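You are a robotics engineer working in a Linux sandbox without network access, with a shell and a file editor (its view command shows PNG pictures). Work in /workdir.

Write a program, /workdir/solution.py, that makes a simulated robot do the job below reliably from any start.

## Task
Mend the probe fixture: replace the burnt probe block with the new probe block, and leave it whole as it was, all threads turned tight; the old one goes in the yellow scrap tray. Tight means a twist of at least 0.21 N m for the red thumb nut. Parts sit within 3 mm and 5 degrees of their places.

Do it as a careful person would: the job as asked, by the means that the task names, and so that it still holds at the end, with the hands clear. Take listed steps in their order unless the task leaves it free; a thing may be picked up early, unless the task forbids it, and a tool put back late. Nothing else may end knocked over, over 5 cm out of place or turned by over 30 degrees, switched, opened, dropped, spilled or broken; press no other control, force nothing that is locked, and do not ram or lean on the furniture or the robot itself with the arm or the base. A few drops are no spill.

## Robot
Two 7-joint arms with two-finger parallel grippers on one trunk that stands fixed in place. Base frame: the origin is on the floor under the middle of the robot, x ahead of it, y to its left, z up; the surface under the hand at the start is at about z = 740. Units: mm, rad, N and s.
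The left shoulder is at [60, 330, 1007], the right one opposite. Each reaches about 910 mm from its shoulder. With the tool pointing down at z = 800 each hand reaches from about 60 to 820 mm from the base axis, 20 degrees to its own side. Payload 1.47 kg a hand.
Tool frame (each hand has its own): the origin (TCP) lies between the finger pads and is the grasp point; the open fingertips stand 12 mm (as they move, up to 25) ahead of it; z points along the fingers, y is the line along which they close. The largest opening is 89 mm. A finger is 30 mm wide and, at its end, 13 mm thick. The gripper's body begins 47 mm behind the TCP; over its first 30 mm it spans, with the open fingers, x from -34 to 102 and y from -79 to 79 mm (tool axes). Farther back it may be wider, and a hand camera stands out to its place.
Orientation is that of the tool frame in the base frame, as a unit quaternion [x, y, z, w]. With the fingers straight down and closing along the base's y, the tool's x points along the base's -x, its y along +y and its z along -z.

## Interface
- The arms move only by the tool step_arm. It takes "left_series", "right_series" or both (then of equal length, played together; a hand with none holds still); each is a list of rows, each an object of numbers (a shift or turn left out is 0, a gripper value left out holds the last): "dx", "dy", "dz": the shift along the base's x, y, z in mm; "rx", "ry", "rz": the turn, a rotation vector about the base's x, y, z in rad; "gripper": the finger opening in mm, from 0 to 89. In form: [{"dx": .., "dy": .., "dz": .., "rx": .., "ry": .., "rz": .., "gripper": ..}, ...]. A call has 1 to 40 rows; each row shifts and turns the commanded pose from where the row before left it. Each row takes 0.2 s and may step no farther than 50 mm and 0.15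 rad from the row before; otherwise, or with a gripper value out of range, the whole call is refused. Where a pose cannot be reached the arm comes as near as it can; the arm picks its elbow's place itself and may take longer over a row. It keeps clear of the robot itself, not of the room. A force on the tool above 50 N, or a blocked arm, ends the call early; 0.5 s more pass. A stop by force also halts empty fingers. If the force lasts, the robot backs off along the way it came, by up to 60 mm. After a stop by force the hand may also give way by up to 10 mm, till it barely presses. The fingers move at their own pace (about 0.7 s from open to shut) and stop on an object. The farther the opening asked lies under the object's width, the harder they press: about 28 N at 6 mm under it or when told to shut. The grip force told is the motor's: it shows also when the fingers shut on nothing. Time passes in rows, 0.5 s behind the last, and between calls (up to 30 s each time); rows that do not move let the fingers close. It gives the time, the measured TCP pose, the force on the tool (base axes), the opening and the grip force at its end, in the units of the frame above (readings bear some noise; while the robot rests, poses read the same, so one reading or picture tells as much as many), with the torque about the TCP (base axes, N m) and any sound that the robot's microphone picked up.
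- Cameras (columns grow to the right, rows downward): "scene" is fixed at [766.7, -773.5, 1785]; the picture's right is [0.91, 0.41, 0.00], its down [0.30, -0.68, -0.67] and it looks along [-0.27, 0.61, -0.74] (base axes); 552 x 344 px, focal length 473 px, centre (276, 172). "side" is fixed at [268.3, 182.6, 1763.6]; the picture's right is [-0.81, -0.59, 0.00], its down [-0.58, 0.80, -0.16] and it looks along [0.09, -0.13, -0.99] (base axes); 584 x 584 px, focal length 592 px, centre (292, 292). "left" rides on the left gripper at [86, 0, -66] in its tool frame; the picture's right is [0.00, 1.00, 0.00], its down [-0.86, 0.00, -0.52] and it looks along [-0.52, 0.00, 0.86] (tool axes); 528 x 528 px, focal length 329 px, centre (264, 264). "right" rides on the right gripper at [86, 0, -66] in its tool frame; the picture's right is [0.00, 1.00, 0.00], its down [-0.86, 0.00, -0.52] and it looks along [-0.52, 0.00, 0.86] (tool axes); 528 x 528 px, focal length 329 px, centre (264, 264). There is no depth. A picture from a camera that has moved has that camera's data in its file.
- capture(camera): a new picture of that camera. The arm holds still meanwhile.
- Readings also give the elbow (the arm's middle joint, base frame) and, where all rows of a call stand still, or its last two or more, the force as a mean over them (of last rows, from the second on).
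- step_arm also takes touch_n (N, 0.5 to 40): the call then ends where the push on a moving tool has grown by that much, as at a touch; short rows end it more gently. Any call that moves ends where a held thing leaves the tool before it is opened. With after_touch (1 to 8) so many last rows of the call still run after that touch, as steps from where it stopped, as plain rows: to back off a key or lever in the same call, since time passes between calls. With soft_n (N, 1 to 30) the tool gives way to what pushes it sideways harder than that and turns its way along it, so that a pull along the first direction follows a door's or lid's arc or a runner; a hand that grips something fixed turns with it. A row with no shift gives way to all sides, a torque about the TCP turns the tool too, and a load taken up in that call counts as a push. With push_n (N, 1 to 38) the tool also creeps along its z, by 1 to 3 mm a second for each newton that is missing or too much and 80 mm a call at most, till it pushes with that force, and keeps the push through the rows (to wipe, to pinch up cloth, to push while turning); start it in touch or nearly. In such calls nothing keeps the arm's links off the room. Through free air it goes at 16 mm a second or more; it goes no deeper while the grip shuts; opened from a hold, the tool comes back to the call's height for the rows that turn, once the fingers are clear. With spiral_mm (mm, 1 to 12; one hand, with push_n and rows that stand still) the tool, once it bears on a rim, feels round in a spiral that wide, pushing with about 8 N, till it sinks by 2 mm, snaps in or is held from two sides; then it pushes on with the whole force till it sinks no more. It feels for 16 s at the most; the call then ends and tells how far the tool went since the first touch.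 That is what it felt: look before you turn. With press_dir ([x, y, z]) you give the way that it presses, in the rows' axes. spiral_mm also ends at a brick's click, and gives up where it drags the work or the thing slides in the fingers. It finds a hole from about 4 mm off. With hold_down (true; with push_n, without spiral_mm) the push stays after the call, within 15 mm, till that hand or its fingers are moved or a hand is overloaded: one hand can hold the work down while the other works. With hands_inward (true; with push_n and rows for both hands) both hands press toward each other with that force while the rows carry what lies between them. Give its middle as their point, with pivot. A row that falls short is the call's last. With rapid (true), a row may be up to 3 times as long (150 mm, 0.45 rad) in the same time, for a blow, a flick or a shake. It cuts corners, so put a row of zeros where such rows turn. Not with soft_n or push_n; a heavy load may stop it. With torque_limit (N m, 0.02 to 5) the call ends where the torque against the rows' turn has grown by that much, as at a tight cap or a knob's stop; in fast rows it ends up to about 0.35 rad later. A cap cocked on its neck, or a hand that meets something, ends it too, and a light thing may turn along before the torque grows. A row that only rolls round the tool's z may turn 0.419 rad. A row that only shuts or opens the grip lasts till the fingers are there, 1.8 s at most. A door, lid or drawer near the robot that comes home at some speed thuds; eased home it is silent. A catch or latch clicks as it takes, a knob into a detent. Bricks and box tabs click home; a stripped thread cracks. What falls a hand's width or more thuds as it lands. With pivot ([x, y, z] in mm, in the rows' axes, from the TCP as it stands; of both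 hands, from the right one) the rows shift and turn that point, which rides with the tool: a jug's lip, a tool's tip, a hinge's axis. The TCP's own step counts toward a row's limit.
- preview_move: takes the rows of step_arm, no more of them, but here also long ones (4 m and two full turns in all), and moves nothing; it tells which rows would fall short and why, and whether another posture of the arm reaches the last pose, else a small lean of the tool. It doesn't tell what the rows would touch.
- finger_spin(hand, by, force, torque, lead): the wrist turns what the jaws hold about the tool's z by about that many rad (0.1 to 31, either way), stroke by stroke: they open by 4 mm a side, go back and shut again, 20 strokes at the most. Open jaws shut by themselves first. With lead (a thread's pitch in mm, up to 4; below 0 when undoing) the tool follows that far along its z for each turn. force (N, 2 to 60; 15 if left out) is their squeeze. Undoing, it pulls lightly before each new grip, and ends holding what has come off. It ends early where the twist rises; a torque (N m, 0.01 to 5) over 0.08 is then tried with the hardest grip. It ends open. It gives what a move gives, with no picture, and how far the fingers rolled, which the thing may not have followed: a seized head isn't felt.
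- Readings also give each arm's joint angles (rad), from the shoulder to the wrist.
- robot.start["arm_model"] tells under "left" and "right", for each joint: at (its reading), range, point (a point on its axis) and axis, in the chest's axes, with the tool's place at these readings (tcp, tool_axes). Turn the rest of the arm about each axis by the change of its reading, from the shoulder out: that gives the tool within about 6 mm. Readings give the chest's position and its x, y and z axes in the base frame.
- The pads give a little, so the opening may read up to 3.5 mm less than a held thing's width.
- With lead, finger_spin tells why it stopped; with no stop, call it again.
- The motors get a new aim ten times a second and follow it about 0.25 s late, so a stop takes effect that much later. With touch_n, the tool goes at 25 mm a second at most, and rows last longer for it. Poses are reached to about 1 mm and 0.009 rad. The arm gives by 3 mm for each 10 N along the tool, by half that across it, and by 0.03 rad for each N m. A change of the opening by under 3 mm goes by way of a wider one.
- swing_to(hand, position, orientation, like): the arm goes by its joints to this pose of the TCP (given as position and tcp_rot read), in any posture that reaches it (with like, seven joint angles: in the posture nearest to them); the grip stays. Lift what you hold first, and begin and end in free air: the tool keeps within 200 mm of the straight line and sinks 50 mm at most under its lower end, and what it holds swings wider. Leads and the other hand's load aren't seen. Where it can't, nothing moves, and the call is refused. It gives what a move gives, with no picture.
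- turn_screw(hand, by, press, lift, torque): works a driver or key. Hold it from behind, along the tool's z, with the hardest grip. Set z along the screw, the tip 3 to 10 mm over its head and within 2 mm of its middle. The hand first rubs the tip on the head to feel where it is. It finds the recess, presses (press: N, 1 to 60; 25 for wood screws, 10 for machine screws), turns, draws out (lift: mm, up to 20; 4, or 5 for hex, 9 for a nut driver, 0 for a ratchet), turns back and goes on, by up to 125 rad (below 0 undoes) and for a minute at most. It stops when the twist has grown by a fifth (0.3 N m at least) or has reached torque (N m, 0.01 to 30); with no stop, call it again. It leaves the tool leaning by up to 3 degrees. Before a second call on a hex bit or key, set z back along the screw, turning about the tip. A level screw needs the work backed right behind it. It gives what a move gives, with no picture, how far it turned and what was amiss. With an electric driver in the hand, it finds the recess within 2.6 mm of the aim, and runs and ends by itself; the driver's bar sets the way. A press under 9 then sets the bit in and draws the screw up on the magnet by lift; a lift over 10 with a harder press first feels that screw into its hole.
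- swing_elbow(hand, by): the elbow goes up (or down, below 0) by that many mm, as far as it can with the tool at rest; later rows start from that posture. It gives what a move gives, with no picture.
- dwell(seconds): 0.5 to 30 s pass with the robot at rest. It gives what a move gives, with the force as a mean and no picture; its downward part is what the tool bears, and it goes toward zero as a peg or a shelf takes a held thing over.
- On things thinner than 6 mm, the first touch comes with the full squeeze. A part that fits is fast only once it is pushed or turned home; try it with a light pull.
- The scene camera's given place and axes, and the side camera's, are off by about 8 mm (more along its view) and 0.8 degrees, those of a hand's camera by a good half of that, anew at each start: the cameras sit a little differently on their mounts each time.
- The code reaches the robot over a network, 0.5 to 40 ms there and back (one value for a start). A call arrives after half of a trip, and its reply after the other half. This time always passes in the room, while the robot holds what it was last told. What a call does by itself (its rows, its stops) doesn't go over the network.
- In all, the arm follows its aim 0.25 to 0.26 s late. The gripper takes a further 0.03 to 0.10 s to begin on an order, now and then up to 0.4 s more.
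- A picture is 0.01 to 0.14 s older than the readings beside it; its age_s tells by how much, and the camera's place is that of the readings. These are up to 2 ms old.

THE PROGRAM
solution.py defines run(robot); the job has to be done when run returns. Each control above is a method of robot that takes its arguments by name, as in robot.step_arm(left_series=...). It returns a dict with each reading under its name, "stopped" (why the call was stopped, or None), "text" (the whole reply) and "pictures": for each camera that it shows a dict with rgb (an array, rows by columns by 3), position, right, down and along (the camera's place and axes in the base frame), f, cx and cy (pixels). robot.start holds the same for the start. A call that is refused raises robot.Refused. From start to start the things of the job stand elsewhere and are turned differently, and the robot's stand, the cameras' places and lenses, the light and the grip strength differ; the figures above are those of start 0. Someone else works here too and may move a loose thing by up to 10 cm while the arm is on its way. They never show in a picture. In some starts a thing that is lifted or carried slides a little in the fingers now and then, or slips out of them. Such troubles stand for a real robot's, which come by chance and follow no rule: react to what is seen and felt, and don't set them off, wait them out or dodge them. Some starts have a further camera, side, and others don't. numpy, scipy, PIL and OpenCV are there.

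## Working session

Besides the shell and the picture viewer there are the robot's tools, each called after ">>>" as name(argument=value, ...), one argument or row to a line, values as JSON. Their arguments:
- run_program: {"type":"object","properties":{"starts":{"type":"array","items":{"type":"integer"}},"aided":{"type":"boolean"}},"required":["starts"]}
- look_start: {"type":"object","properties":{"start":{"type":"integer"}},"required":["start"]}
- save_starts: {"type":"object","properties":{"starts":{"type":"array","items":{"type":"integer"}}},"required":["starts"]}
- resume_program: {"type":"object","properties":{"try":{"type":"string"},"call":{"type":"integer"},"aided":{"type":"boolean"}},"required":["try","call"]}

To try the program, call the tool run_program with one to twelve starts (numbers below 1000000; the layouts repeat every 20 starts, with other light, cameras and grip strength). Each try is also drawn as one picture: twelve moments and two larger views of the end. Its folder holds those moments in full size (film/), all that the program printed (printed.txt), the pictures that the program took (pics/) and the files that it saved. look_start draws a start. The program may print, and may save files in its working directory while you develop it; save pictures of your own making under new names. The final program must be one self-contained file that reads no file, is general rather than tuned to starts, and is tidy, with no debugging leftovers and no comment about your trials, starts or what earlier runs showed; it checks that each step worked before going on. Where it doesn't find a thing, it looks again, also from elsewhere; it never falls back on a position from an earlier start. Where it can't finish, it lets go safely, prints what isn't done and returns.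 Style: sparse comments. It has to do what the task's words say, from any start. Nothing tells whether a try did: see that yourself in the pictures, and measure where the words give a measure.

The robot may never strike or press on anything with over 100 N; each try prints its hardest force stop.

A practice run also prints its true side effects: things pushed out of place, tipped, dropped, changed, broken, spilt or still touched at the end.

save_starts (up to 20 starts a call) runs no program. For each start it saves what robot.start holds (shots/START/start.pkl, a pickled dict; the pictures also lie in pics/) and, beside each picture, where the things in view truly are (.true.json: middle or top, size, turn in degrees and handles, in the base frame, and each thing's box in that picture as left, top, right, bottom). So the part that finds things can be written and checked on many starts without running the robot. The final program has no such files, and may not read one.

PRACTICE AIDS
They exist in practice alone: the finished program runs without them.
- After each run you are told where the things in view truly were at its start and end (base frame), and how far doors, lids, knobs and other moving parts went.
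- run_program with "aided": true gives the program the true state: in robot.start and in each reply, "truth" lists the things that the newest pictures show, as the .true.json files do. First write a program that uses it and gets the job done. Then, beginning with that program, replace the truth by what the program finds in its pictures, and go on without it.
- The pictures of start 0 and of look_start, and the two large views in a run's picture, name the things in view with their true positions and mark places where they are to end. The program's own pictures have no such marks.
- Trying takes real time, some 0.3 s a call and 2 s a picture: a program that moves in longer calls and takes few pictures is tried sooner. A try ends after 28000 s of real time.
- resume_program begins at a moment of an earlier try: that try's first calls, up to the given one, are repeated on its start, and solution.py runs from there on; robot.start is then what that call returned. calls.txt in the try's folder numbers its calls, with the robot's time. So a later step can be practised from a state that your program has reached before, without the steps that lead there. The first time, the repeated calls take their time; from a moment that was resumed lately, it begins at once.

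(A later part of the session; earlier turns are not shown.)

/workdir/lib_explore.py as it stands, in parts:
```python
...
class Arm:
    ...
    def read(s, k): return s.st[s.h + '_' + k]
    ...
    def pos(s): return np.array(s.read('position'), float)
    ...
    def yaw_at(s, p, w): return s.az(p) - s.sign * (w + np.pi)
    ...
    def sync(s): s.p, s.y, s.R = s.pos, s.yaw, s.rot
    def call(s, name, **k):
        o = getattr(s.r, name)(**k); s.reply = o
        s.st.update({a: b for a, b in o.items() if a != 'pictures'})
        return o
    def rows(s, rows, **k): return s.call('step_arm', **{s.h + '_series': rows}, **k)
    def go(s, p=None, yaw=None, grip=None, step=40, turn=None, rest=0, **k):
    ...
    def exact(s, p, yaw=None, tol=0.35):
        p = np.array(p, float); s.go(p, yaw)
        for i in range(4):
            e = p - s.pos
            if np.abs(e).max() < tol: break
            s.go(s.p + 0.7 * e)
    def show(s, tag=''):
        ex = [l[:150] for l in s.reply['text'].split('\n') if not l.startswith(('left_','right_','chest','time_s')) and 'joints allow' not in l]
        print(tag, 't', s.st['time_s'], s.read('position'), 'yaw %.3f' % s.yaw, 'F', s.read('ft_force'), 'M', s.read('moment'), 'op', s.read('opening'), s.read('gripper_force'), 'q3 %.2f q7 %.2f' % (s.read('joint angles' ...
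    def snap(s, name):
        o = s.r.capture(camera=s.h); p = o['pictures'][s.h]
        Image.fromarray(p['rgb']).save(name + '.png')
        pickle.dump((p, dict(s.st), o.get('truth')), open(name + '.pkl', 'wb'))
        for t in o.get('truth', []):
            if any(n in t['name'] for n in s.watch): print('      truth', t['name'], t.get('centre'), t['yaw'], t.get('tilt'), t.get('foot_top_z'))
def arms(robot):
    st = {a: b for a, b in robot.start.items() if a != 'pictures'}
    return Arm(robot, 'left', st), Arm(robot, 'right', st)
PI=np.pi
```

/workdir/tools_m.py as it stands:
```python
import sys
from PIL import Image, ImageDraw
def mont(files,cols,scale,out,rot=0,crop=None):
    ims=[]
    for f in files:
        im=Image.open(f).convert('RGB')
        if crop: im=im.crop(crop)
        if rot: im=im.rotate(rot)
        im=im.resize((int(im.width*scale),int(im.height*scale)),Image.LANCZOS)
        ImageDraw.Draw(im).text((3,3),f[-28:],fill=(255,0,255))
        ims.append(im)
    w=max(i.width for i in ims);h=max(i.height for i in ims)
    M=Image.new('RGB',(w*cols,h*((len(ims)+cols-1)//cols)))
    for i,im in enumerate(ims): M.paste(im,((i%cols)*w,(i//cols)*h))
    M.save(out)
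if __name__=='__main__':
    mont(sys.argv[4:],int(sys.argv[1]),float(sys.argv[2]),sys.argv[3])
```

```bash
cd /workdir; cat $(ls -d runs/* | tail -1)/printed.txt | grep -v truth | cut -c1-200 | head -42; tail -2 $(ls -d runs/* | tail -1)/calls.txt
```

```text
spin t 244.4 [446.9, -52.3, 862.1] yaw 0.874 F [0.2, 0.3, -0.3] M [0.03, 0.02, 0.0] op 27.7 28.8 q3 1.24 q7 -3.01 fingers rolled: -2.443 strokes: 2 stopped: it has come off its thread and is still hel
down t 252.9 [389.8, -59.3, 818.6] yaw -1.571 F [0.4, 0.0, -0.2] M [0.01, 0.0, -0.02] op 27.7 28.1 q3 1.03 q7 -0.67 stopped in row 9 (right hand): the force on the tool changed by as much as was asked
loosen t 265.1 [446.9, 91.9, 850.8] yaw -4.494 F [-0.3, -0.5, 0.1] M [0.0, 0.0, -0.05] op 27.1 28.1 q3 0.53 q7 2.39
loosen t 266.3 [446.9, 91.9, 850.8] yaw -4.477 F [0.5, 1.3, -0.8] M [-0.01, 0.04, -0.06] op 27.1 26.9 q3 0.53 q7 2.37
loosen t 267.4 [446.9, 91.9, 850.8] yaw -4.456 F [0.6, 0.6, -0.2] M [0.01, 0.04, -0.03] op 27.1 27.0 q3 0.53 q7 2.35
loosen t 268.6 [446.9, 91.9, 850.8] yaw -4.434 F [-1.4, -0.5, 0.2] M [0.0, -0.08, -0.01] op 27.1 27.0 q3 0.57 q7 2.35
loosen t 269.7 [446.9, 91.9, 850.8] yaw -4.416 F [2.4, 1.8, -0.1] M [0.06, 0.09, -0.06] op 27.1 26.7 q3 0.57 q7 2.33
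loosen t 270.8 [447.0, 91.9, 850.8] yaw -4.397 F [2.3, 3.6, 0.1] M [-0.01, 0.06, -0.05] op 27.1 27.5 q3 0.58 q7 2.31
loosen t 272.0 [447.0, 91.9, 850.8] yaw -4.374 F [1.0, 0.0, -0.3] M [0.02, 0.0, -0.01] op 27.1 27.3 q3 0.58 q7 2.29
loosen t 273.1 [447.0, 91.9, 850.8] yaw -4.354 F [-0.2, 0.3, -0.2] M [0.01, -0.05, -0.04] op 27.1 27.1 q3 0.58 q7 2.27
loosen t 274.3 [447.0, 91.9, 850.8] yaw -4.335 F [-0.6, -0.1, 0.5] M [0.04, -0.06, 0.0] op 27.1 27.3 q3 0.59 q7 2.25
loosen t 275.4 [447.0, 91.9, 850.8] yaw -4.314 F [0.9, 1.2, -0.8] M [0.05, 0.01, -0.04] op 27.1 27.4 q3 0.59 q7 2.23
loosen t 277.3 [447.0, 91.9, 850.8] yaw -4.295 F [1.5, 1.1, -0.2] M [-0.01, -0.01, 0.02] op 27.1 27.6 q3 0.59 q7 2.21
loosen t 278.5 [447.0, 91.9, 850.8] yaw -4.275 F [0.4, 0.9, -1.6] M [0.04, 0.0, -0.04] op 27.1 26.9 q3 0.60 q7 2.19
loosen t 279.6 [447.0, 91.9, 850.8] yaw -4.252 F [0.0, 0.1, 0.8] M [-0.05, -0.06, -0.04] op 27.1 26.5 q3 0.60 q7 2.17
loosen t 280.8 [447.0, 91.9, 850.8] yaw -4.233 F [0.3, 0.1, -0.5] M [-0.04, 0.01, -0.02] op 27.1 27.7 q3 0.60 q7 2.16
turn t 283.9 [446.7, 92.1, 851.7] yaw -0.106 F [-1.8, 4.2, -1.5] M [0.0, 0.0, -0.01] op 27.1 27.8 q3 1.26 q7 -1.64
pull t 285.2 [446.7, 92.1, 851.7] yaw -0.104 F [-1.1, 5.2, -6.6] M [-0.02, -0.04, 0.05] op 27.1 26.9 q3 1.26 q7 -1.65
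turn t 295.7 [446.2, 92.0, 852.4] yaw -0.104 F [-2.8, -1.3, -0.9] M [0.05, -0.02, -0.03] op 28.2 27.5 q3 1.26 q7 -1.64
pull t 297.0 [446.2, 92.0, 852.4] yaw -0.106 F [-2.9, -0.3, -5.9] M [0.07, 0.04, 0.06] op 28.2 27.5 q3 1.26 q7 -1.64
turn t 307.1 [446.8, 92.0, 854.2] yaw -0.102 F [-3.5, 1.7, -0.9] M [-0.11, 0.01, 0.03] op 27.2 27.6 q3 1.25 q7 -1.65
pull t 308.4 [446.8, 92.0, 854.2] yaw -0.102 F [-1.3, 3.7, -4.5] M [-0.02, 0.0, -0.01] op 27.2 27.1 q3 1.25 q7 -1.65
turn t 317.7 [446.7, 92.0, 855.4] yaw -0.104 F [-2.7, -2.4, 0.2] M [0.0, -0.01, -0.03] op 28.0 27.6 q3 1.25 q7 -1.66
pull t 319.0 [446.7, 91.9, 855.4] yaw -0.104 F [-2.6, -0.4, -4.2] M [0.11, -0.03, 0.04] op 28.0 27.2 q3 1.25 q7 -1.66
turn t 329.2 [446.4, 91.9, 856.1] yaw -0.102 F [-1.3, 3.6, -0.8] M [0.04, 0.02, -0.03] op 27.7 26.9 q3 1.27 q7 -1.65
pull t 330.6 [446.4, 91.9, 856.1] yaw -0.102 F [1.0, 3.4, -3.1] M [0.07, -0.02, -0.01] op 27.7 27.2 q3 1.27 q7 -1.65
turn t 339.9 [446.7, 92.0, 857.5] yaw -0.110 F [-1.2, -0.2, 0.3] M [-0.02, 0.03, 0.02] op 27.7 27.3 q3 1.27 q7 -1.64
pull t 341.3 [446.7, 92.0, 857.5] yaw -0.110 F [0.1, 1.0, -5.2] M [0.03, -0.01, 0.03] op 27.7 27.3 q3 1.27 q7 -1.64
turn t 350.5 [447.2, 92.0, 858.5] yaw -0.112 F [-0.4, 0.1, -0.8] M [-0.03, 0.0, 0.0] op 28.1 27.5 q3 1.26 q7 -1.65
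pull t 351.9 [447.2, 92.0, 858.5] yaw -0.114 F [0.2, 1.3, -4.4] M [0.0, -0.01, 0.03] op 28.1 27.9 q3 1.26 q7 -1.65
turn t 361.1 [446.5, 92.1, 859.2] yaw -0.108 F [-2.8, -0.6, -1.7] M [0.02, 0.04, 0.03] op 27.1 27.2 q3 1.27 q7 -1.65
pull t 362.5 [446.5, 92.0, 859.2] yaw -0.108 F [-1.0, 2.4, -7.5] M [0.05, 0.0, 0.05] op 27.1 27.0 q3 1.27 q7 -1.65
turn t 372.2 [446.4, 91.8, 861.1] yaw -0.112 F [-0.2, 0.4, -0.9] M [-0.02, -0.02, -0.02] op 28.0 27.3 q3 1.26 q7 -1.65
pull t 373.5 [446.6, 91.6, 863.1] yaw -0.112 F [0.6, -0.7, 0.4] M [0.03, 0.01, 0.01] op 28.0 27.7 q3 1.26 q7 -1.65
down t 380.7 [389.9, 99.4, 822.2] yaw -1.568 F [0.6, 0.8, 0.0] M [0.01, 0.01, 0.01] op 28.0 26.9 q3 1.05 q7 -0.16 stopped in row 9 (right hand): the force on the tool changed by as much as was asked; 
grip plate t 390.3 [446.7, 20.5, 834.1] yaw -1.569 F [-0.1, -0.7, 3.1] M [-0.08, -0.02, 0.05] op 56.1 27.8 q3 1.09 q7 -0.36
lift t 393.5 [446.5, 19.2, 868.1] yaw -1.569 F [0.8, 0.2, -0.7] M [0.01, 0.0, 0.0] op 56.1 27.7 q3 1.17 q7 -0.39
down t 399.5 [587.6, -187.1, 769.9] yaw -1.571 F [0.1, 0.1, 0.0] M [-0.02, -0.04, 0.04] op 47.8 0.1 q3 0.92 q7 -0.78 stopped in row 7 (right hand): the force on the tool changed by as much as was aske
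grip old t 413.9 [447.5, 20.1, 825.2] yaw -1.571 F [-0.2, -1.2, 2.8] M [0.06, 0.05, -0.02] op 43.9 27.7 q3 1.04 q7 -0.37
lift t 416.5 [446.8, 20.0, 830.2] yaw -1.571 F [0.1, -0.4, -1.3] M [0.01, 0.01, -0.05] op 43.9 27.3 q3 1.05 q7 -0.38
lift t 418.4 [446.8, 20.1, 856.3] yaw -1.571 F [0.1, -0.2, -0.1] M [-0.02, 0.0, 0.02] op 35.6 0.0 q3 1.10 q7 -0.41 stopped in row 7 (right hand): the held thing left the tool; the commanded pose is no
down t 427.0 [447.1, -259.4, 770.3] yaw -1.571 F [-0.8, -0.2, 0.0] M [0.01, -0.02, -0.03] op 35.6 0.1 q3 1.21 q7 -0.81
172 438.7 s step_arm
173 441.7 s step_arm
```

```bash
cd /workdir; python3 -c "
from tools_m import mont
d='runs/007_start0/'
mont([d+n+'.png' for n in 'parked plate0 plate1 plate2 plate3 plate4 old0 old1 old2 old3 old4 old5'.split()],4,0.8,'my/a.png')
"; grep -n -A3 -E "^(grip plate|lift t 393|down t 399|down t 380)" runs/007_start0/printed.txt | cut -c1-120; grep -n -E "^(12[0-9]|13[0-9]|14[0-9]) " runs/007_start0/calls.txt | cut -d: -f2 | tr '\n' ';'
```

```text
35:down t 380.7 [389.9, 99.4, 822.2] yaw -1.568 F [0.6, 0.8, 0.0] M [0.01, 0.01, 0.01] op 28.0 26.9 q3 1.05 q7 -0.16 sto
36-      truth red thumb nut [390.0, 99.0, 799.0] -63.0 0 [790.0, 809.0]
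37-      truth red thumb nut [389.0, -60.0, 799.0] -90.0 0 [790.0, 809.0]
38-      truth red thumb nut [390.0, 99.0, 799.0] -63.0 0 [790.0, 809.0]
--
43:grip plate t 390.3 [446.7, 20.5, 834.1] yaw -1.569 F [-0.1, -0.7, 3.1] M [-0.08, -0.02, 0.05] op 56.1 27.8 q3 1.09 q7
44-      truth new probe block [496.0, 316.0, 758.0] 66.0 0 [740.0, 775.0]
45-      truth guard plate [447.0, 21.0, 817.0] -90.0 0 [812.0, 822.0]
46-      truth burnt probe block [447.0, 20.0, 808.0] -90.0 0 [790.0, 825.0]
47:lift t 393.5 [446.5, 19.2, 868.1] yaw -1.569 F [0.8, 0.2, -0.7] M [0.01, 0.0, 0.0] op 56.1 27.7 q3 1.17 q7 -0.39
48-      truth new probe block [496.0, 316.0, 758.0] 66.0 0 [740.0, 775.0]
49-      truth guard plate [447.0, 20.0, 852.0] -90.0 0 [846.0, 857.0]
50-      truth burnt probe block [447.0, 20.0, 808.0] -90.0 0 [790.0, 825.0]
51:down t 399.5 [587.6, -187.1, 769.9] yaw -1.571 F [0.1, 0.1, 0.0] M [-0.02, -0.04, 0.04] op 47.8 0.1 q3 0.92 q7 -0.78 
52-      truth new probe block [496.0, 316.0, 758.0] 66.0 0 [740.0, 775.0]
53-      truth guard plate [259.0, 27.0, 745.0] -131.0 0 [740.0, 750.0]
54-      truth burnt probe block [447.0, 20.0, 808.0] -90.0 0 [790.0, 825.0]
120 382.8 s capture;121 384.3 s step_arm;122 384.3 s capture;123 385.6 s step_arm;124 386.4 s step_arm;125 387.1 s step_arm;126 387.9 s step_arm;127 388.6 s step_arm;128 388.7 s capture;129 390.3 s step_arm;130 390.3 s capture;131 393.5 s step_arm;132 393.6 s capture;133 394.6 s step_arm;134 395.7 s step_arm;135 397.5 s step_arm;136 399.5 s step_arm;137 400.6 s step_arm;138 402.0 s step_arm;139 402.0 s capture;140 404.4 s step_arm;141 404.5 s capture;142 406.1 s step_arm;143 406.1 s capture;144 407.8 s step_arm;145 408.7 s step_arm;146 409.5 s step_arm;147 410.2 s step_arm;148 411.0 s step_arm;149 411.7 s step_arm;
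```

View /workdir/my/a.png

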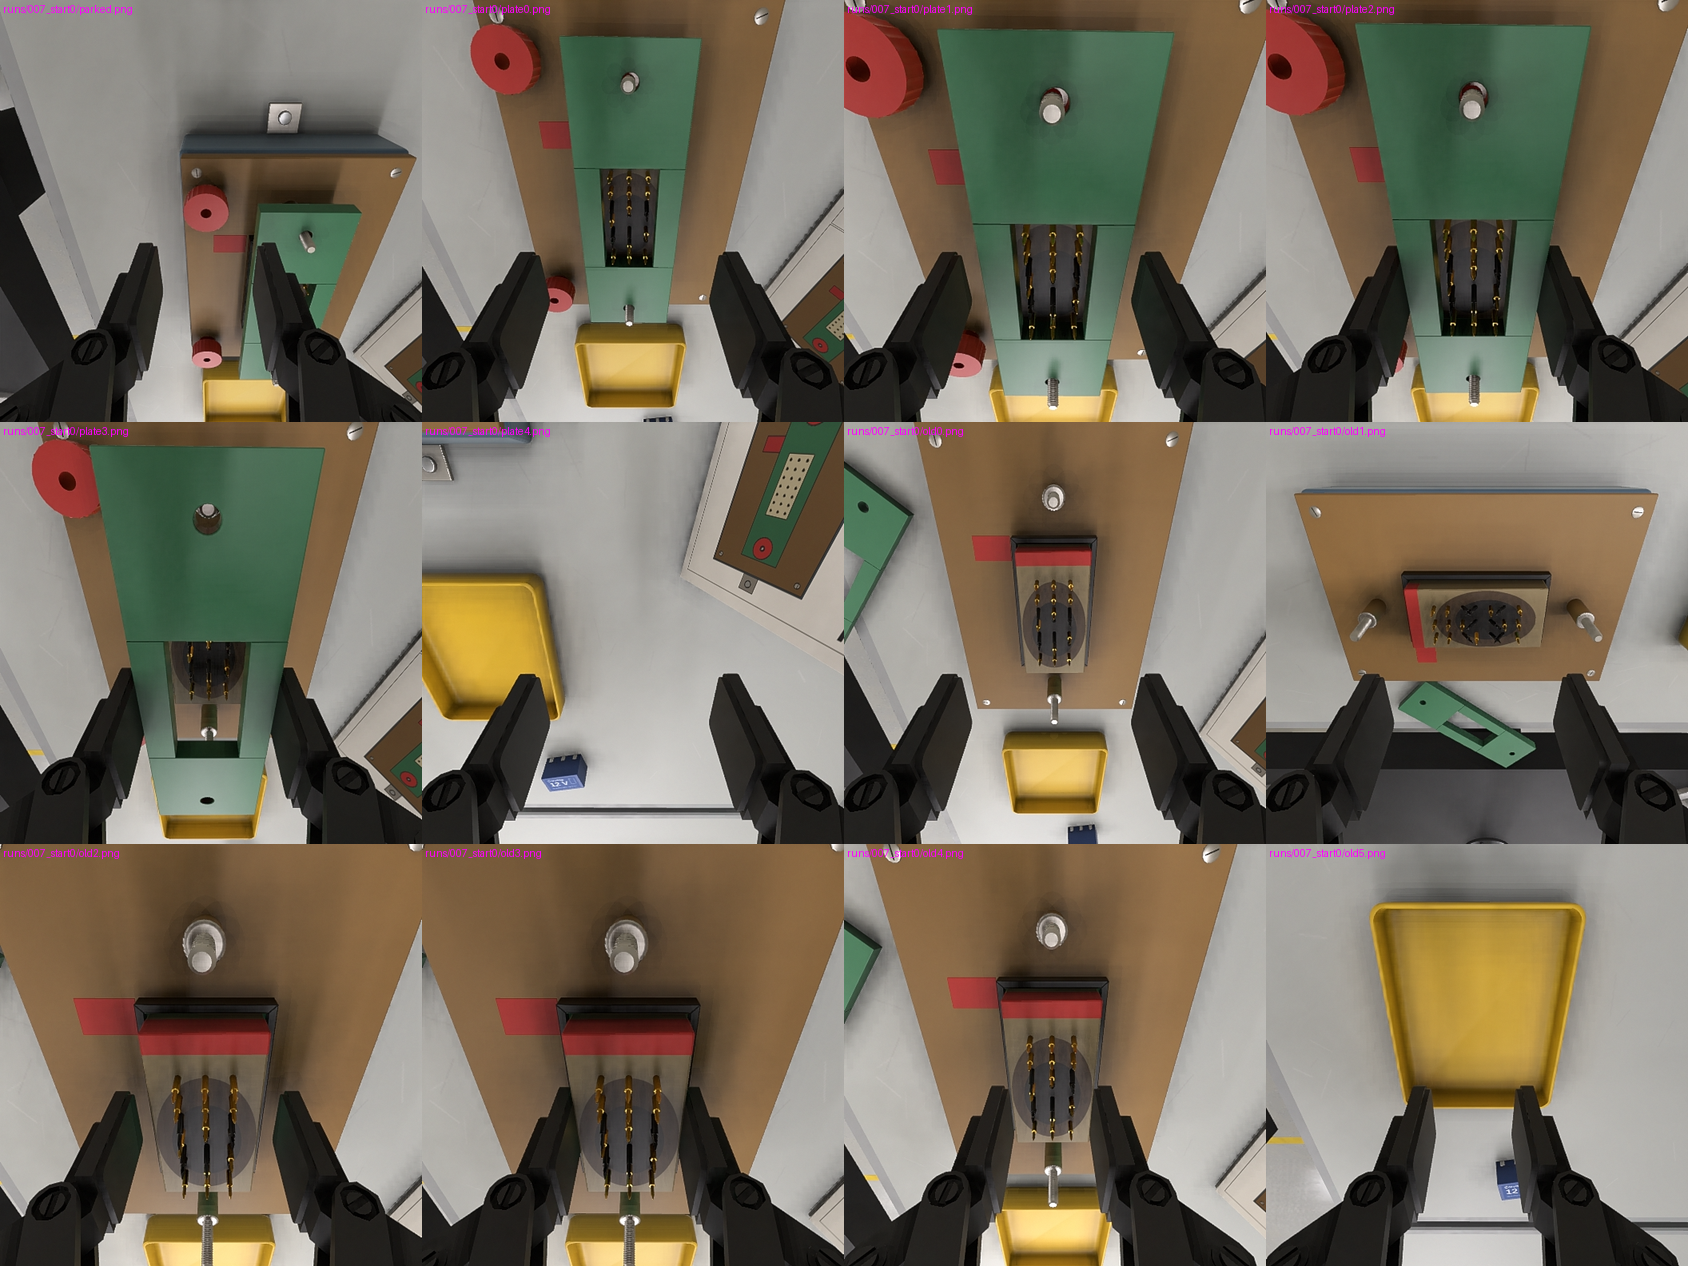

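```bash
cd /workdir; ls runs/007_start0/film; cat lib_explore.py > solution.py; cat >> solution.py <<'E'

def run(robot):
    L,a = arms(robot); a.watch=['plate','burnt']
    a.show if 0 else None
    a.go([447,20,900]); a.show('up'); a.snap('a0')
    for i in range(1,8):
        a.go(np.array([447,20,900])+np.array([143,-210,0])*i/7); a.show('on'); a.snap('a%d'%i)
    a.go([590,-190,775]); a.show('x'); a.go([590,-190,755],step=1,touch_n=3); a.show('down')
    a.go(grip=72,rest=2); a.go([590,-190,900]); a.snap('plate4')
    a.watch=['burnt']
    a.go([447,20,900],-PI/2,grip=60)
    a.exact([447,20,825]); 
    a.go(grip=36,rest=2); a.show('grip old'); 
    for z in (830,835,840,845,850,860,870,880):
        a.go([447,20,z],step=5); a.show('lift'); a.snap('o%d'%z)
E
```

```text
00_200s.png
01_236s.png
02_250s.png
03_278s.png
04_296s.png
05_313s.png
06_331s.png
07_351s.png
08_369s.png
09_410s.png
10_432s.png
11_442s.png
```

>>> resume_program(
  try="007_start0",
  call=132,
  aided=true,
)

```text
start 0: the program ran to its end; ended at 430 s after 43 calls; force stops 0; side effects: burnt block is still touched; picture: runs/008_start0/film.png
truly, at the start (base frame, mm): new probe block middle [496.0, 316.0, 758.0], turned 66.0 degrees; guard plate middle [447.0, 20.0, 817.0], turned -90.0 degrees; red thumb nut middle [447.0, 92.0, 832.0], turned -90.0 degrees; red thumb nut middle [447.0, -52.0, 832.0], turned -90.0 degrees; burnt probe block middle [447.0, 20.0, 808.0], turned -90.0 degrees; scrap tray top [447.0, -260.0, 744.0], turned -90.0 degrees; yellow scrap tray middle [447.0, -260.0, 754.0], turned -90.0 degrees; leaflet middle [733.0, 12.0, 873.0], turned -106.0 degrees
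truly, at the end (base frame, mm): new probe block middle [496.0, 316.0, 758.0], turned 66.0 degrees; guard plate middle [590.0, -190.0, 745.0], turned -89.0 degrees; red thumb nut middle [391.0, 99.0, 799.0], turned -61.0 degrees; red thumb nut middle [390.0, -60.0, 799.0], turned -90.0 degrees; burnt probe block middle [447.0, 22.0, 862.0], turned -90.0 degrees; scrap tray top [447.0, -260.0, 744.0], turned -90.0 degrees; leaflet middle [754.0, 16.0, 873.0], turned -101.0 degrees; yellow scrap tray middle [447.0, -260.0, 754.0], turned -90.0 degrees
th burnt probe block [447.0, 20.0, 808.0] -90.0 0 [790.0, 825.0]
on t 405.1 [590.8, -190.1, 899.3] yaw -1.568 F [0.6, -0.5, -2.4] M [0.02, -0.02, -0.02] op 56.0 27.6 q3 1.14 q7 -0.90
      truth guard plate [591.0, -190.0, 884.0] -90.0 1 [878.0, 890.0]
      truth burnt probe block [447.0, 20.0, 808.0] -90.0 0 [790.0, 825.0]
x t 407.5 [589.9, -190.5, 774.9] yaw -1.568 F [0.2, 1.0, -0.6] M [-0.02, 0.03, -0.02] op 56.0 27.9 q3 0.94 q7 -0.80
down t 409.7 [590.4, -190.4, 768.9] yaw -1.568 F [-0.2, -0.5, -1.8] M [-0.01, 0.0, 0.02] op 56.0 28.2 q3 0.93 q7 -0.79 stopped in row 8 (right hand): the force on the tool changed by as much as was asked; the commanded pose now lies on the row's line, as far along as t
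      truth guard plate [590.0, -190.0, 745.0] -89.0 0 [740.0, 750.0]
      truth burnt probe block [447.0, 20.0, 808.0] -90.0 0 [790.0, 825.0]
grip old t 419.9 [447.0, 19.9, 824.9] yaw -1.571 F [-0.2, 0.5, 0.4] M [-0.02, 0.03, 0.01] op 43.8 22.7 q3 1.04 q7 -0.37
lift t 421.5 [446.9, 19.8, 829.9] yaw -1.571 F [0.4, 0.0, -1.3] M [0.01, 0.02, -0.02] op 43.8 22.6 q3 1.05 q7 -0.37
      truth burnt probe block [447.0, 20.0, 813.0] -90.0 0 [795.0, 831.0]
lift t 422.5 [446.9, 19.6, 836.1] yaw -1.571 F [-0.8, -1.0, -0.6] M [0.04, -0.04, 0.01] op 43.8 22.0 q3 1.06 q7 -0.38
      truth burnt probe block [447.0, 20.0, 819.0] -90.0 0 [801.0, 837.0]
lift t 423.5 [447.5, 20.3, 840.5] yaw -1.571 F [-0.3, -0.1, -1.4] M [-0.01, -0.02, 0.0] op 43.8 22.4 q3 1.07 q7 -0.38
      truth burnt probe block [447.0, 20.0, 823.0] -90.0 0 [806.0, 841.0]
lift t 424.7 [448.1, 20.5, 845.1] yaw -1.571 F [0.2, 0.1, -1.1] M [-0.01, 0.01, 0.0] op 43.8 22.6 q3 1.07 q7 -0.39
      truth burnt probe block [448.0, 21.0, 828.0] -90.0 0 [810.0, 846.0]
lift t 425.7 [447.7, 20.6, 849.9] yaw -1.572 F [-1.0, -0.5, -1.5] M [-0.02, 0.01, 0.0] op 43.8 22.5 q3 1.09 q7 -0.40
      truth burnt probe block [448.0, 21.0, 833.0] -90.0 0 [815.0, 851.0]
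lift t 427.0 [447.3, 21.2, 860.0] yaw -1.571 F [0.9, 0.2, -1.4] M [-0.02, 0.03, 0.01] op 43.8 21.9 q3 1.12 q7 -0.39
      truth burnt probe block [447.0, 21.0, 843.0] -90.0 0 [825.0, 861.0]
lift t 428.2 [447.6, 20.5, 870.4] yaw -1.572 F [0.0, 0.5, -1.3] M [0.04, -0.01, -0.02] op 43.8 22.3 q3 1.14 q7 -0.41
      truth burnt probe block [448.0, 21.0, 853.0] -90.0 0 [836.0, 871.0]
lift t 430.2 [447.5, 21.2, 879.5] yaw -1.571 F [-0.4, 0.1, -1.4] M [0.05, 0.0, 0.0] op 43.8 21.9 q3 1.15 q7 -0.42
      truth burnt probe block [447.0, 22.0, 862.0] -90.0 0 [845.0, 880.0]
```

```bash
cd /workdir; cat $(ls -d runs/* | tail -1)/printed.txt | cut -c1-200 | head -32; tail -2 $(ls -d runs/* | tail -1)/calls.txt
```

```text
up t 396.1 [446.3, 18.8, 899.3] yaw -1.568 F [0.4, 0.1, -1.6] M [0.05, 0.04, 0.0] op 56.0 26.9 q3 1.20 q7 -0.44
      truth guard plate [446.0, 19.0, 884.0] -90.0 1 [878.0, 890.0]
      truth burnt probe block [447.0, 20.0, 808.0] -90.0 0 [790.0, 825.0]
on t 397.9 [467.9, -7.6, 899.5] yaw -1.568 F [-0.3, 0.0, -0.8] M [0.04, -0.01, -0.01] op 56.0 27.8 q3 1.20 q7 -0.51
      truth guard plate [468.0, -7.0, 884.0] -90.0 1 [878.0, 890.0]
      truth burnt probe block [447.0, 20.0, 808.0] -90.0 0 [790.0, 825.0]
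on t 399.1 [486.8, -38.9, 899.9] yaw -1.568 F [-0.2, -0.7, -0.9] M [0.04, 0.04, -0.01] op 56.0 27.2 q3 1.21 q7 -0.58
      truth guard plate [487.0, -38.0, 885.0] -90.0 1 [879.0, 891.0]
      truth burnt probe block [447.0, 20.0, 808.0] -90.0 0 [790.0, 825.0]
on t 400.3 [507.3, -67.7, 901.1] yaw -1.568 F [1.2, 0.0, -1.5] M [0.05, 0.01, -0.02] op 56.0 27.8 q3 1.22 q7 -0.65
      truth guard plate [507.0, -68.0, 886.0] -90.0 1 [880.0, 892.0]
      truth burnt probe block [447.0, 20.0, 808.0] -90.0 0 [790.0, 825.0]
on t 401.5 [528.3, -97.0, 901.6] yaw -1.568 F [-1.4, -0.2, -2.1] M [0.02, 0.02, -0.01] op 56.0 27.2 q3 1.20 q7 -0.71
      truth guard plate [529.0, -97.0, 887.0] -90.0 1 [880.0, 893.0]
      truth burnt probe block [447.0, 20.0, 808.0] -90.0 0 [790.0, 825.0]
on t 402.7 [550.0, -127.8, 901.4] yaw -1.568 F [0.5, -0.1, -1.9] M [0.0, -0.01, -0.01] op 56.0 27.7 q3 1.18 q7 -0.78
      truth guard plate [550.0, -128.0, 886.0] -90.0 1 [880.0, 892.0]
      truth burnt probe block [447.0, 20.0, 808.0] -90.0 0 [790.0, 825.0]
on t 403.9 [569.8, -158.0, 901.1] yaw -1.568 F [-0.2, 0.5, -1.1] M [0.05, 0.01, 0.02] op 56.0 27.6 q3 1.15 q7 -0.85
      truth guard plate [570.0, -158.0, 886.0] -90.0 1 [880.0, 892.0]
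      truth burnt probe block [447.0, 20.0, 808.0] -90.0 0 [790.0, 825.0]
on t 405.1 [590.8, -190.1, 899.3] yaw -1.568 F [0.6, -0.5, -2.4] M [0.02, -0.02, -0.02] op 56.0 27.6 q3 1.14 q7 -0.90
      truth guard plate [591.0, -190.0, 884.0] -90.0 1 [878.0, 890.0]
      truth burnt probe block [447.0, 20.0, 808.0] -90.0 0 [790.0, 825.0]
x t 407.5 [589.9, -190.5, 774.9] yaw -1.568 F [0.2, 1.0, -0.6] M [-0.02, 0.03, -0.02] op 56.0 27.9 q3 0.94 q7 -0.80
down t 409.7 [590.4, -190.4, 768.9] yaw -1.568 F [-0.2, -0.5, -1.8] M [-0.01, 0.0, 0.02] op 56.0 28.2 q3 0.93 q7 -0.79 stopped in row 8 (right hand): the force on the tool changed by as much as was as
      truth guard plate [590.0, -190.0, 745.0] -89.0 0 [740.0, 750.0]
      truth burnt probe block [447.0, 20.0, 808.0] -90.0 0 [790.0, 825.0]
grip old t 419.9 [447.0, 19.9, 824.9] yaw -1.571 F [-0.2, 0.5, 0.4] M [-0.02, 0.03, 0.01] op 43.8 22.7 q3 1.04 q7 -0.37
lift t 421.5 [446.9, 19.8, 829.9] yaw -1.571 F [0.4, 0.0, -1.3] M [0.01, 0.02, -0.02] op 43.8 22.6 q3 1.05 q7 -0.37
      truth burnt probe block [447.0, 20.0, 813.0] -90.0 0 [795.0, 831.0]
lift t 422.5 [446.9, 19.6, 836.1] yaw -1.571 F [-0.8, -1.0, -0.6] M [0.04, -0.04, 0.01] op 43.8 22.0 q3 1.06 q7 -0.38
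174 430.2 s step_arm
175 430.2 s capture
```

```bash
cd /workdir; cat lib_explore.py > solution.py; cat >> solution.py <<'E'

def run(robot):
    L,a = arms(robot); a.watch=[]
    a.go([447,20,875]); a.go([447,-120,875],step=15); a.go([600,-300,830],step=15); a.show('carry')
    a.go([600,-300,775],step=15); a.go([600,-300,755],step=1,touch_n=3); a.show('down')
    a.go(grip=72,rest=2); a.go([600,-300,860]); a.snap('plate4'); a.go([600,-300,900])
    print(a.read('joint angles'),a.read('elbow'))
    a.go([447,20,900],-PI/2,grip=60)
    print(a.read('joint angles'),a.read('elbow'))
    a.call('swing_elbow',hand='right',by=200); a.show('elbow');print(a.read('joint angles'),a.read('elbow')); a.sync()
    a.exact([447,20,825],-PI/2); 
    a.go(grip=36,rest=2); a.show('grip old'); 
    a.go([447,20,875],step=5); a.show('lift'); a.snap('old4')
    a.go([447,-260,875],step=15); a.show('carry'); a.snap('old5'); a.go([447,-260,790],step=15); a.go([447,-260,770],step=1,touch_n=3); a.show('down')
    a.go(grip=60,rest=2); a.go([447,-260,880]); a.snap('old6')
    a.go([447,20,880]); a.snap('poc0')
    a.go([447,20,845]); a.snap('poc1')
    a.go([447,20,880]); a.go([447,20,880],-PI); a.snap('poc2')
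    a.go([447,20,860],-PI); a.snap('poc3')
    a.go([447,20,900]); a.go([400,-330,1000],-PI/2)
    a=L; a.watch=['new']
    y=np.radians(66)+PI
    a.go([496,316,850],y,grip=60); a.snap('new0')
    a.exact([496,316,776]); a.snap('new1'); a.go(grip=36,rest=2); a.show('grip new'); a.snap('new2')
    a.go([496,316,875],step=10); a.show('lift')
    a.go([447,20,875],PI/2,step=15); a.show('carry'); a.snap('new3')
    for dx,dy in ((2,0),(0,2),(3.5,0),(0,0)):
        a.exact([447+dx,20+dy,840]); a.go([447+dx,20+dy,820],step=1,touch_n=6); a.show('insert %s %s'%(dx,dy)); a.snap('new4')
        if dx or dy: a.go([447,20,840],step=5)
    a.go(grip=58,rest=2); a.go([447,20,880]); a.snap('new5')
    a.go([400,330,1000])
E
```

```text
(no output)
```

>>> resume_program(
  try="007_start0",
  call=132,
  aided=true,
)

```text
start 0: the program ran to its end; ended at 501 s after 80 calls; force stops 0; side effects: none; picture: runs/009_start0/film.png
truly, at the start (base frame, mm): new probe block middle [496.0, 316.0, 758.0], turned 66.0 degrees; guard plate middle [447.0, 20.0, 817.0], turned -90.0 degrees; red thumb nut middle [447.0, 92.0, 832.0], turned -90.0 degrees; red thumb nut middle [447.0, -52.0, 832.0], turned -90.0 degrees; burnt probe block middle [447.0, 20.0, 808.0], turned -90.0 degrees; scrap tray top [447.0, -260.0, 744.0], turned -90.0 degrees; yellow scrap tray middle [447.0, -260.0, 754.0], turned -90.0 degrees; leaflet middle [733.0, 12.0, 873.0], turned -106.0 degrees
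truly, at the end (base frame, mm): new probe block middle [447.0, 20.0, 808.0], turned -90.0 degrees; guard plate middle [601.0, -300.0, 745.0], turned -90.0 degrees; red thumb nut middle [391.0, 99.0, 799.0], turned -61.0 degrees; red thumb nut middle [390.0, -60.0, 799.0], turned -90.0 degrees; burnt probe block middle [447.0, -259.0, 762.0], turned -90.0 degrees; scrap tray top [447.0, -260.0, 744.0], turned -90.0 degrees; yellow scrap tray middle [447.0, -260.0, 754.0], turned -90.0 degrees; blue power relay middle [497.0, -460.0, 755.0], turned -78.0 degrees
22.0 q3 0.75 q7 -0.62
carry t 427.2 [447.2, -258.2, 875.2] yaw -1.571 F [0.0, -0.5, -0.8] M [0.03, -0.01, 0.0] op 44.4 22.3 q3 0.52 q7 -1.46
down t 432.5 [447.3, -258.5, 779.1] yaw -1.571 F [0.5, -0.9, -0.5] M [0.02, -0.01, 0.02] op 44.4 22.6 q3 0.50 q7 -1.28 stopped in row 14 (right hand): the force on the tool changed by as much as was asked; the commanded pose now lies on the row's line, as far along as 
      truth new probe block [496.0, 316.0, 758.0] 66.0 0 [740.0, 775.0]
      truth new probe block [496.0, 316.0, 758.0] 66.0 0 [740.0, 775.0]
grip new t 459.6 [496.5, 317.4, 776.9] yaw 4.292 F [0.3, -0.2, 0.4] M [0.01, -0.03, 0.0] op 44.1 27.6 q3 0.03 q7 1.19
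      truth new probe block [496.0, 316.0, 758.0] 66.0 0 [740.0, 776.0]
lift t 462.5 [496.5, 316.4, 876.7] yaw 4.292 F [0.6, -0.8, -0.9] M [-0.02, -0.03, 0.0] op 44.1 27.8 q3 0.03 q7 1.18
carry t 467.2 [447.6, 20.6, 876.3] yaw 1.574 F [0.5, -0.2, -1.0] M [-0.03, 0.05, 0.03] op 44.1 27.8 q3 0.41 q7 -0.82
      truth new probe block [448.0, 21.0, 857.0] -90.0 0 [839.0, 875.0]
insert 2 0 t 471.5 [449.6, 20.0, 834.8] yaw 1.576 F [-1.3, 0.4, 0.6] M [0.04, -0.02, 0.04] op 44.1 27.4 q3 0.39 q7 -0.78 stopped in row 10 (left hand): the force on the tool changed by as much as was asked; the commanded pose now lies on the row's line, as far along as t
      truth new probe block [450.0, 21.0, 816.0] -90.0 0 [798.0, 833.0]
insert 0 2 t 478.9 [446.6, 21.8, 834.7] yaw 1.576 F [0.2, 0.2, 0.3] M [0.06, 0.03, 0.03] op 44.1 26.9 q3 0.39 q7 -0.78 stopped in row 10 (left hand): the force on the tool changed by as much as was asked; the commanded pose now lies on the row's line, as far along as t
      truth new probe block [447.0, 23.0, 815.0] -90.0 0 [797.0, 834.0]
insert 3.5 0 t 486.3 [451.9, 19.7, 834.8] yaw 1.568 F [0.2, -0.5, 0.5] M [-0.07, -0.05, 0.01] op 44.1 27.9 q3 0.39 q7 -0.79 stopped in row 10 (left hand): the force on the tool changed by as much as was asked; the commanded pose now lies on the row's line, as far along as t
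      truth new probe block [452.0, 21.0, 816.0] -90.0 0 [798.0, 834.0]
insert 0 0 t 495.4 [446.4, 19.5, 826.9] yaw 1.568 F [0.3, -1.1, -0.1] M [-0.03, 0.04, 0.02] op 44.1 26.8 q3 0.39 q7 -0.78 stopped in row 18 (left hand): the force on the tool changed by as much as was asked; the commanded pose now lies on the row's line, as far along as t
      truth new probe block [447.0, 20.0, 808.0] -90.0 0 [790.0, 826.0]
      truth new probe block [447.0, 20.0, 808.0] -90.0 0 [790.0, 825.0]
```

```bash
cd /workdir; d=$(ls -d runs/* | tail -1); cat $d/printed.txt | cut -c1-200 | head -12; tail -2 $d/calls.txt; python3 -c "
from tools_m import mont
d='$d/'
mont([d+n+'.png' for n in 'plate4 old5 old6 poc0 poc1 poc2 poc3 new0 new1 new3 new4 new5'.split()],4,0.8,'my/a.png')
"
```

```text
carry t 402.6 [601.1, -299.4, 829.4] yaw -1.569 F [-0.1, -0.4, -1.3] M [0.03, 0.0, 0.0] op 55.9 27.7 q3 1.05 q7 -1.04
down t 407.5 [600.7, -300.5, 762.0] yaw -1.569 F [-0.4, 0.0, -0.2] M [-0.01, 0.02, 0.02] op 55.9 27.5 q3 0.94 q7 -0.97 stopped in row 15 (right hand): the force on the tool changed by as much as was a
[-0.913, 0.62, 1.166, 1.822, -0.628, 1.133, -1.1] [212.7, -446.1, 1235.1]
[-0.295, 0.534, 1.187, 1.911, -0.564, 1.084, -0.447] [233.8, -331.8, 1251.5]
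elbow t 415.3 [447.9, 20.0, 900.2] yaw -1.571 F [0.5, -0.2, -1.0] M [-0.01, -0.04, -0.02] op 59.5 0.0 q3 0.78 q7 -0.65 right hand out of reach, approached as far as the arm can: row 1
[0.024, 0.328, 0.777, 1.93, -0.272, 0.99, -0.646] [186.2, -292.3, 1272.7]
grip old t 419.9 [447.3, 20.0, 825.1] yaw -1.571 F [-0.1, -0.3, -0.5] M [-0.01, 0.0, -0.02] op 44.4 21.9 q3 0.70 q7 -0.56
lift t 422.6 [446.5, 21.2, 875.2] yaw -1.571 F [0.9, -1.1, -1.3] M [-0.04, -0.02, 0.01] op 44.4 22.0 q3 0.75 q7 -0.62
carry t 427.2 [447.2, -258.2, 875.2] yaw -1.571 F [0.0, -0.5, -0.8] M [0.03, -0.01, 0.0] op 44.4 22.3 q3 0.52 q7 -1.46
down t 432.5 [447.3, -258.5, 779.1] yaw -1.571 F [0.5, -0.9, -0.5] M [0.02, -0.01, 0.02] op 44.4 22.6 q3 0.50 q7 -1.28 stopped in row 14 (right hand): the force on the tool changed by as much as was a
      truth new probe block [496.0, 316.0, 758.0] 66.0 0 [740.0, 775.0]
      truth new probe block [496.0, 316.0, 758.0] 66.0 0 [740.0, 775.0]
211 497.8 s capture
212 501.1 s step_arm
```

View /workdir/my/a.png

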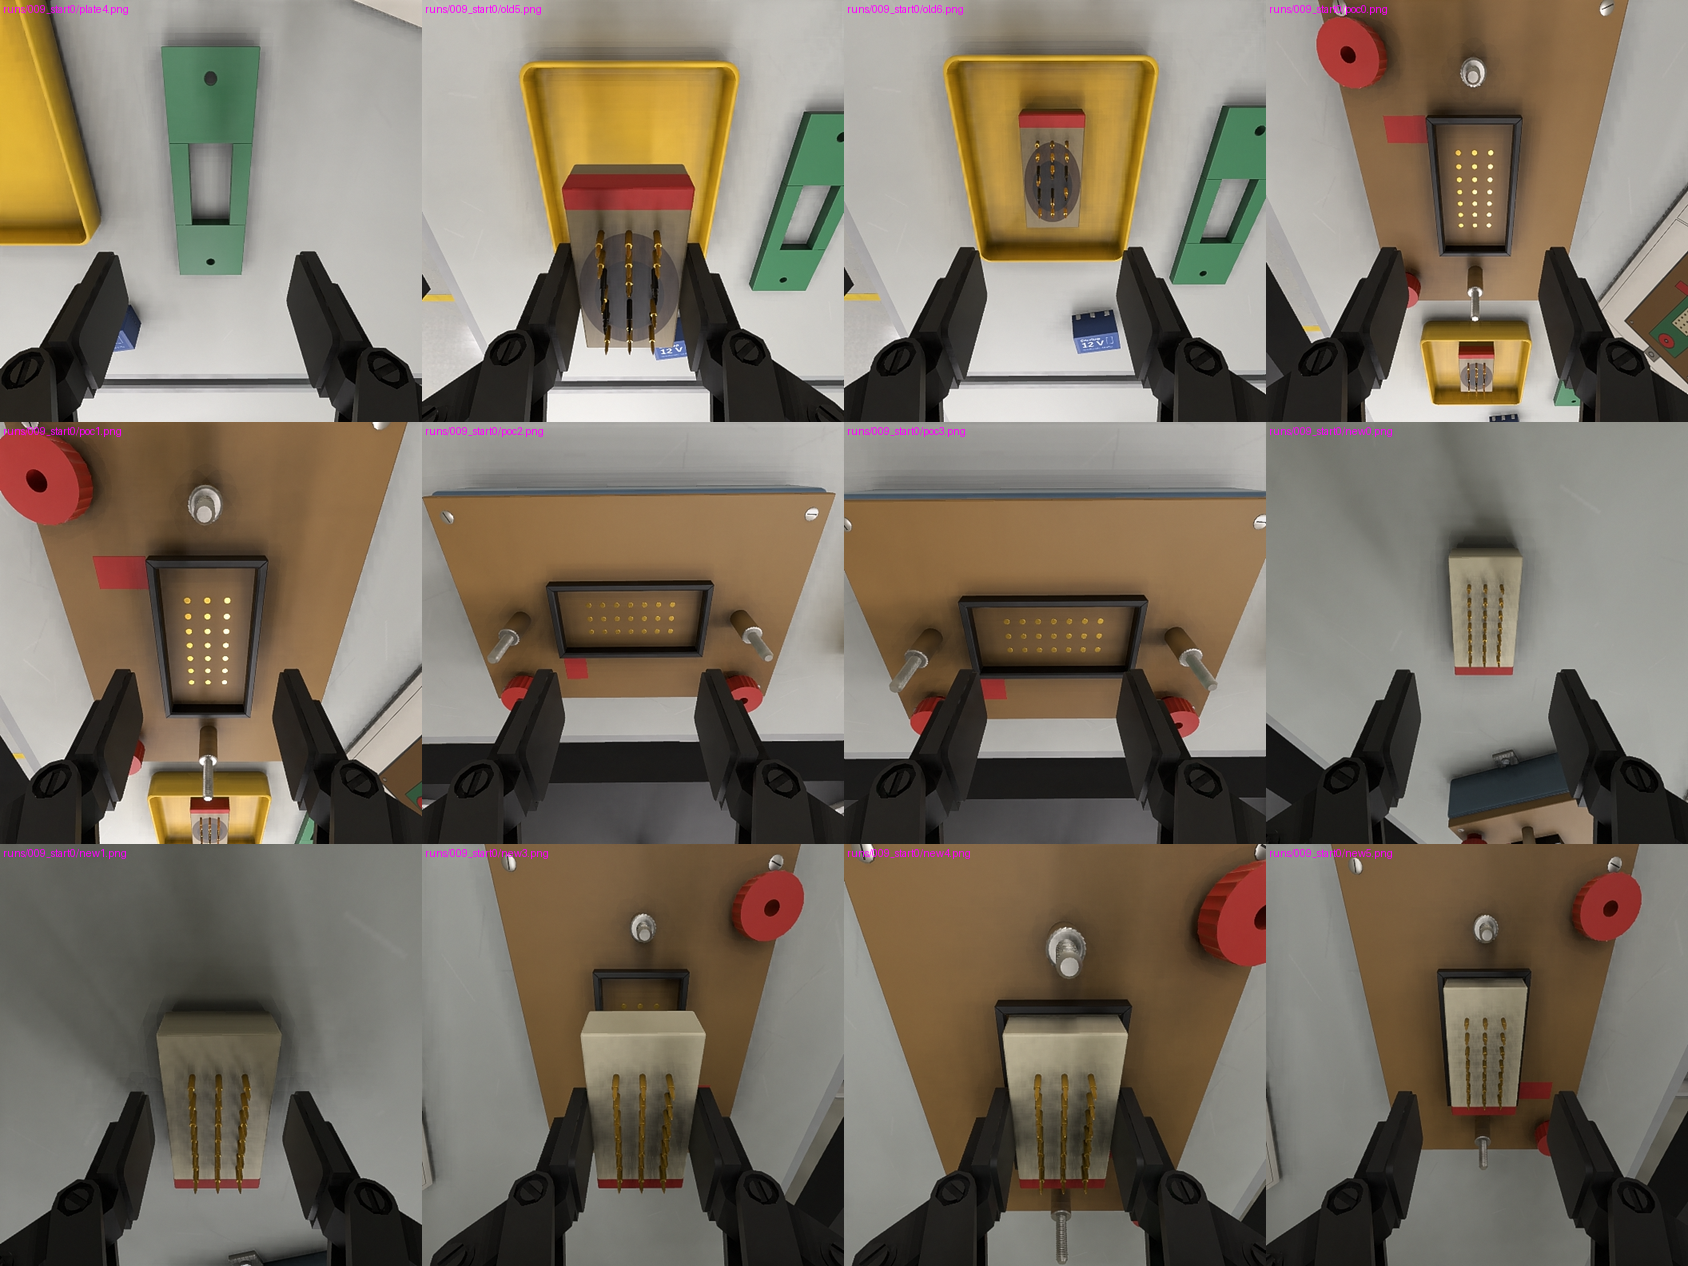

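```bash
cd /workdir; cat lib_explore.py > solution.py; cat >> solution.py <<'E'

def run(robot):
    L,a = arms(robot); a.watch=['plate']
    for dx,dy in ((1,0),(2,0),(0,2),(3,0),(0,0)):
        a.exact([446.7+dx,20+dy,860]); a.go([447+dx,20+dy,828],step=1,touch_n=6); a.show('insert %s %s'%(dx,dy)); a.snap('pl')
        if dx or dy: a.go(a.p*[1,1,0]+[0,0,860],step=5)
    a.go(grip=70,rest=2); a.go([447,20,880],grip=44)
    a.watch=['nut']
    for (px,py),(x,y),off in (((390,-60),(447,-52),1.0),((390,99),(447,92),2.0)):
        a.go([px,py,880],-PI/2,grip=40); a.exact([px,py,819]); a.go(grip=20,rest=2); a.show('grip')
        a.go([px,py,870],step=8); a.go([x,y,870],a.yaw_at([x,y],-1.8),step=10)
        a.exact([x+off,y,866]); a.snap('over')
        a.go([x+off,y,852],step=1,touch_n=4); a.show('touch'); a.snap('touch')
        if off>1.5:
            a.rows([{'dx':0}]*3,push_n=8,spiral_mm=3); a.show('spiral'); a.sync(); a.snap('sp')
        a.go(None,a.yaw_at([x,y],2.2),turn=0.3,push_n=5); a.show('start'); a.snap('st')
        a.go(a.p+[0,0,3],rest=3); a.show('pull'); a.go(a.p-[0,0,3])
        z=a.pos[2]
        for i in range(12):
            a.go(grip=38); a.go([x,y,z],a.yaw_at([x,y],-2.2),turn=0.4); a.go(grip=20,rest=1)
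            z-=0.7
            a.go([x,y,z],a.yaw_at([x,y],2.2),turn=0.4 if i<6 else 0.15,torque_limit=0.12); a.show('run'); a.snap('r')
            if a.reply['stopped']: break
        a.go(rest=3); a.show('rest')
        for k in range(25):
            a.go(None,a.y-0.03,rest=3); a.show('tight')
            if abs(a.read('moment')[2])>0.6: break
        a.snap('t'); a.go(grip=40,rest=1); a.go([x,y,880])
E
```

```text
(no output)
```

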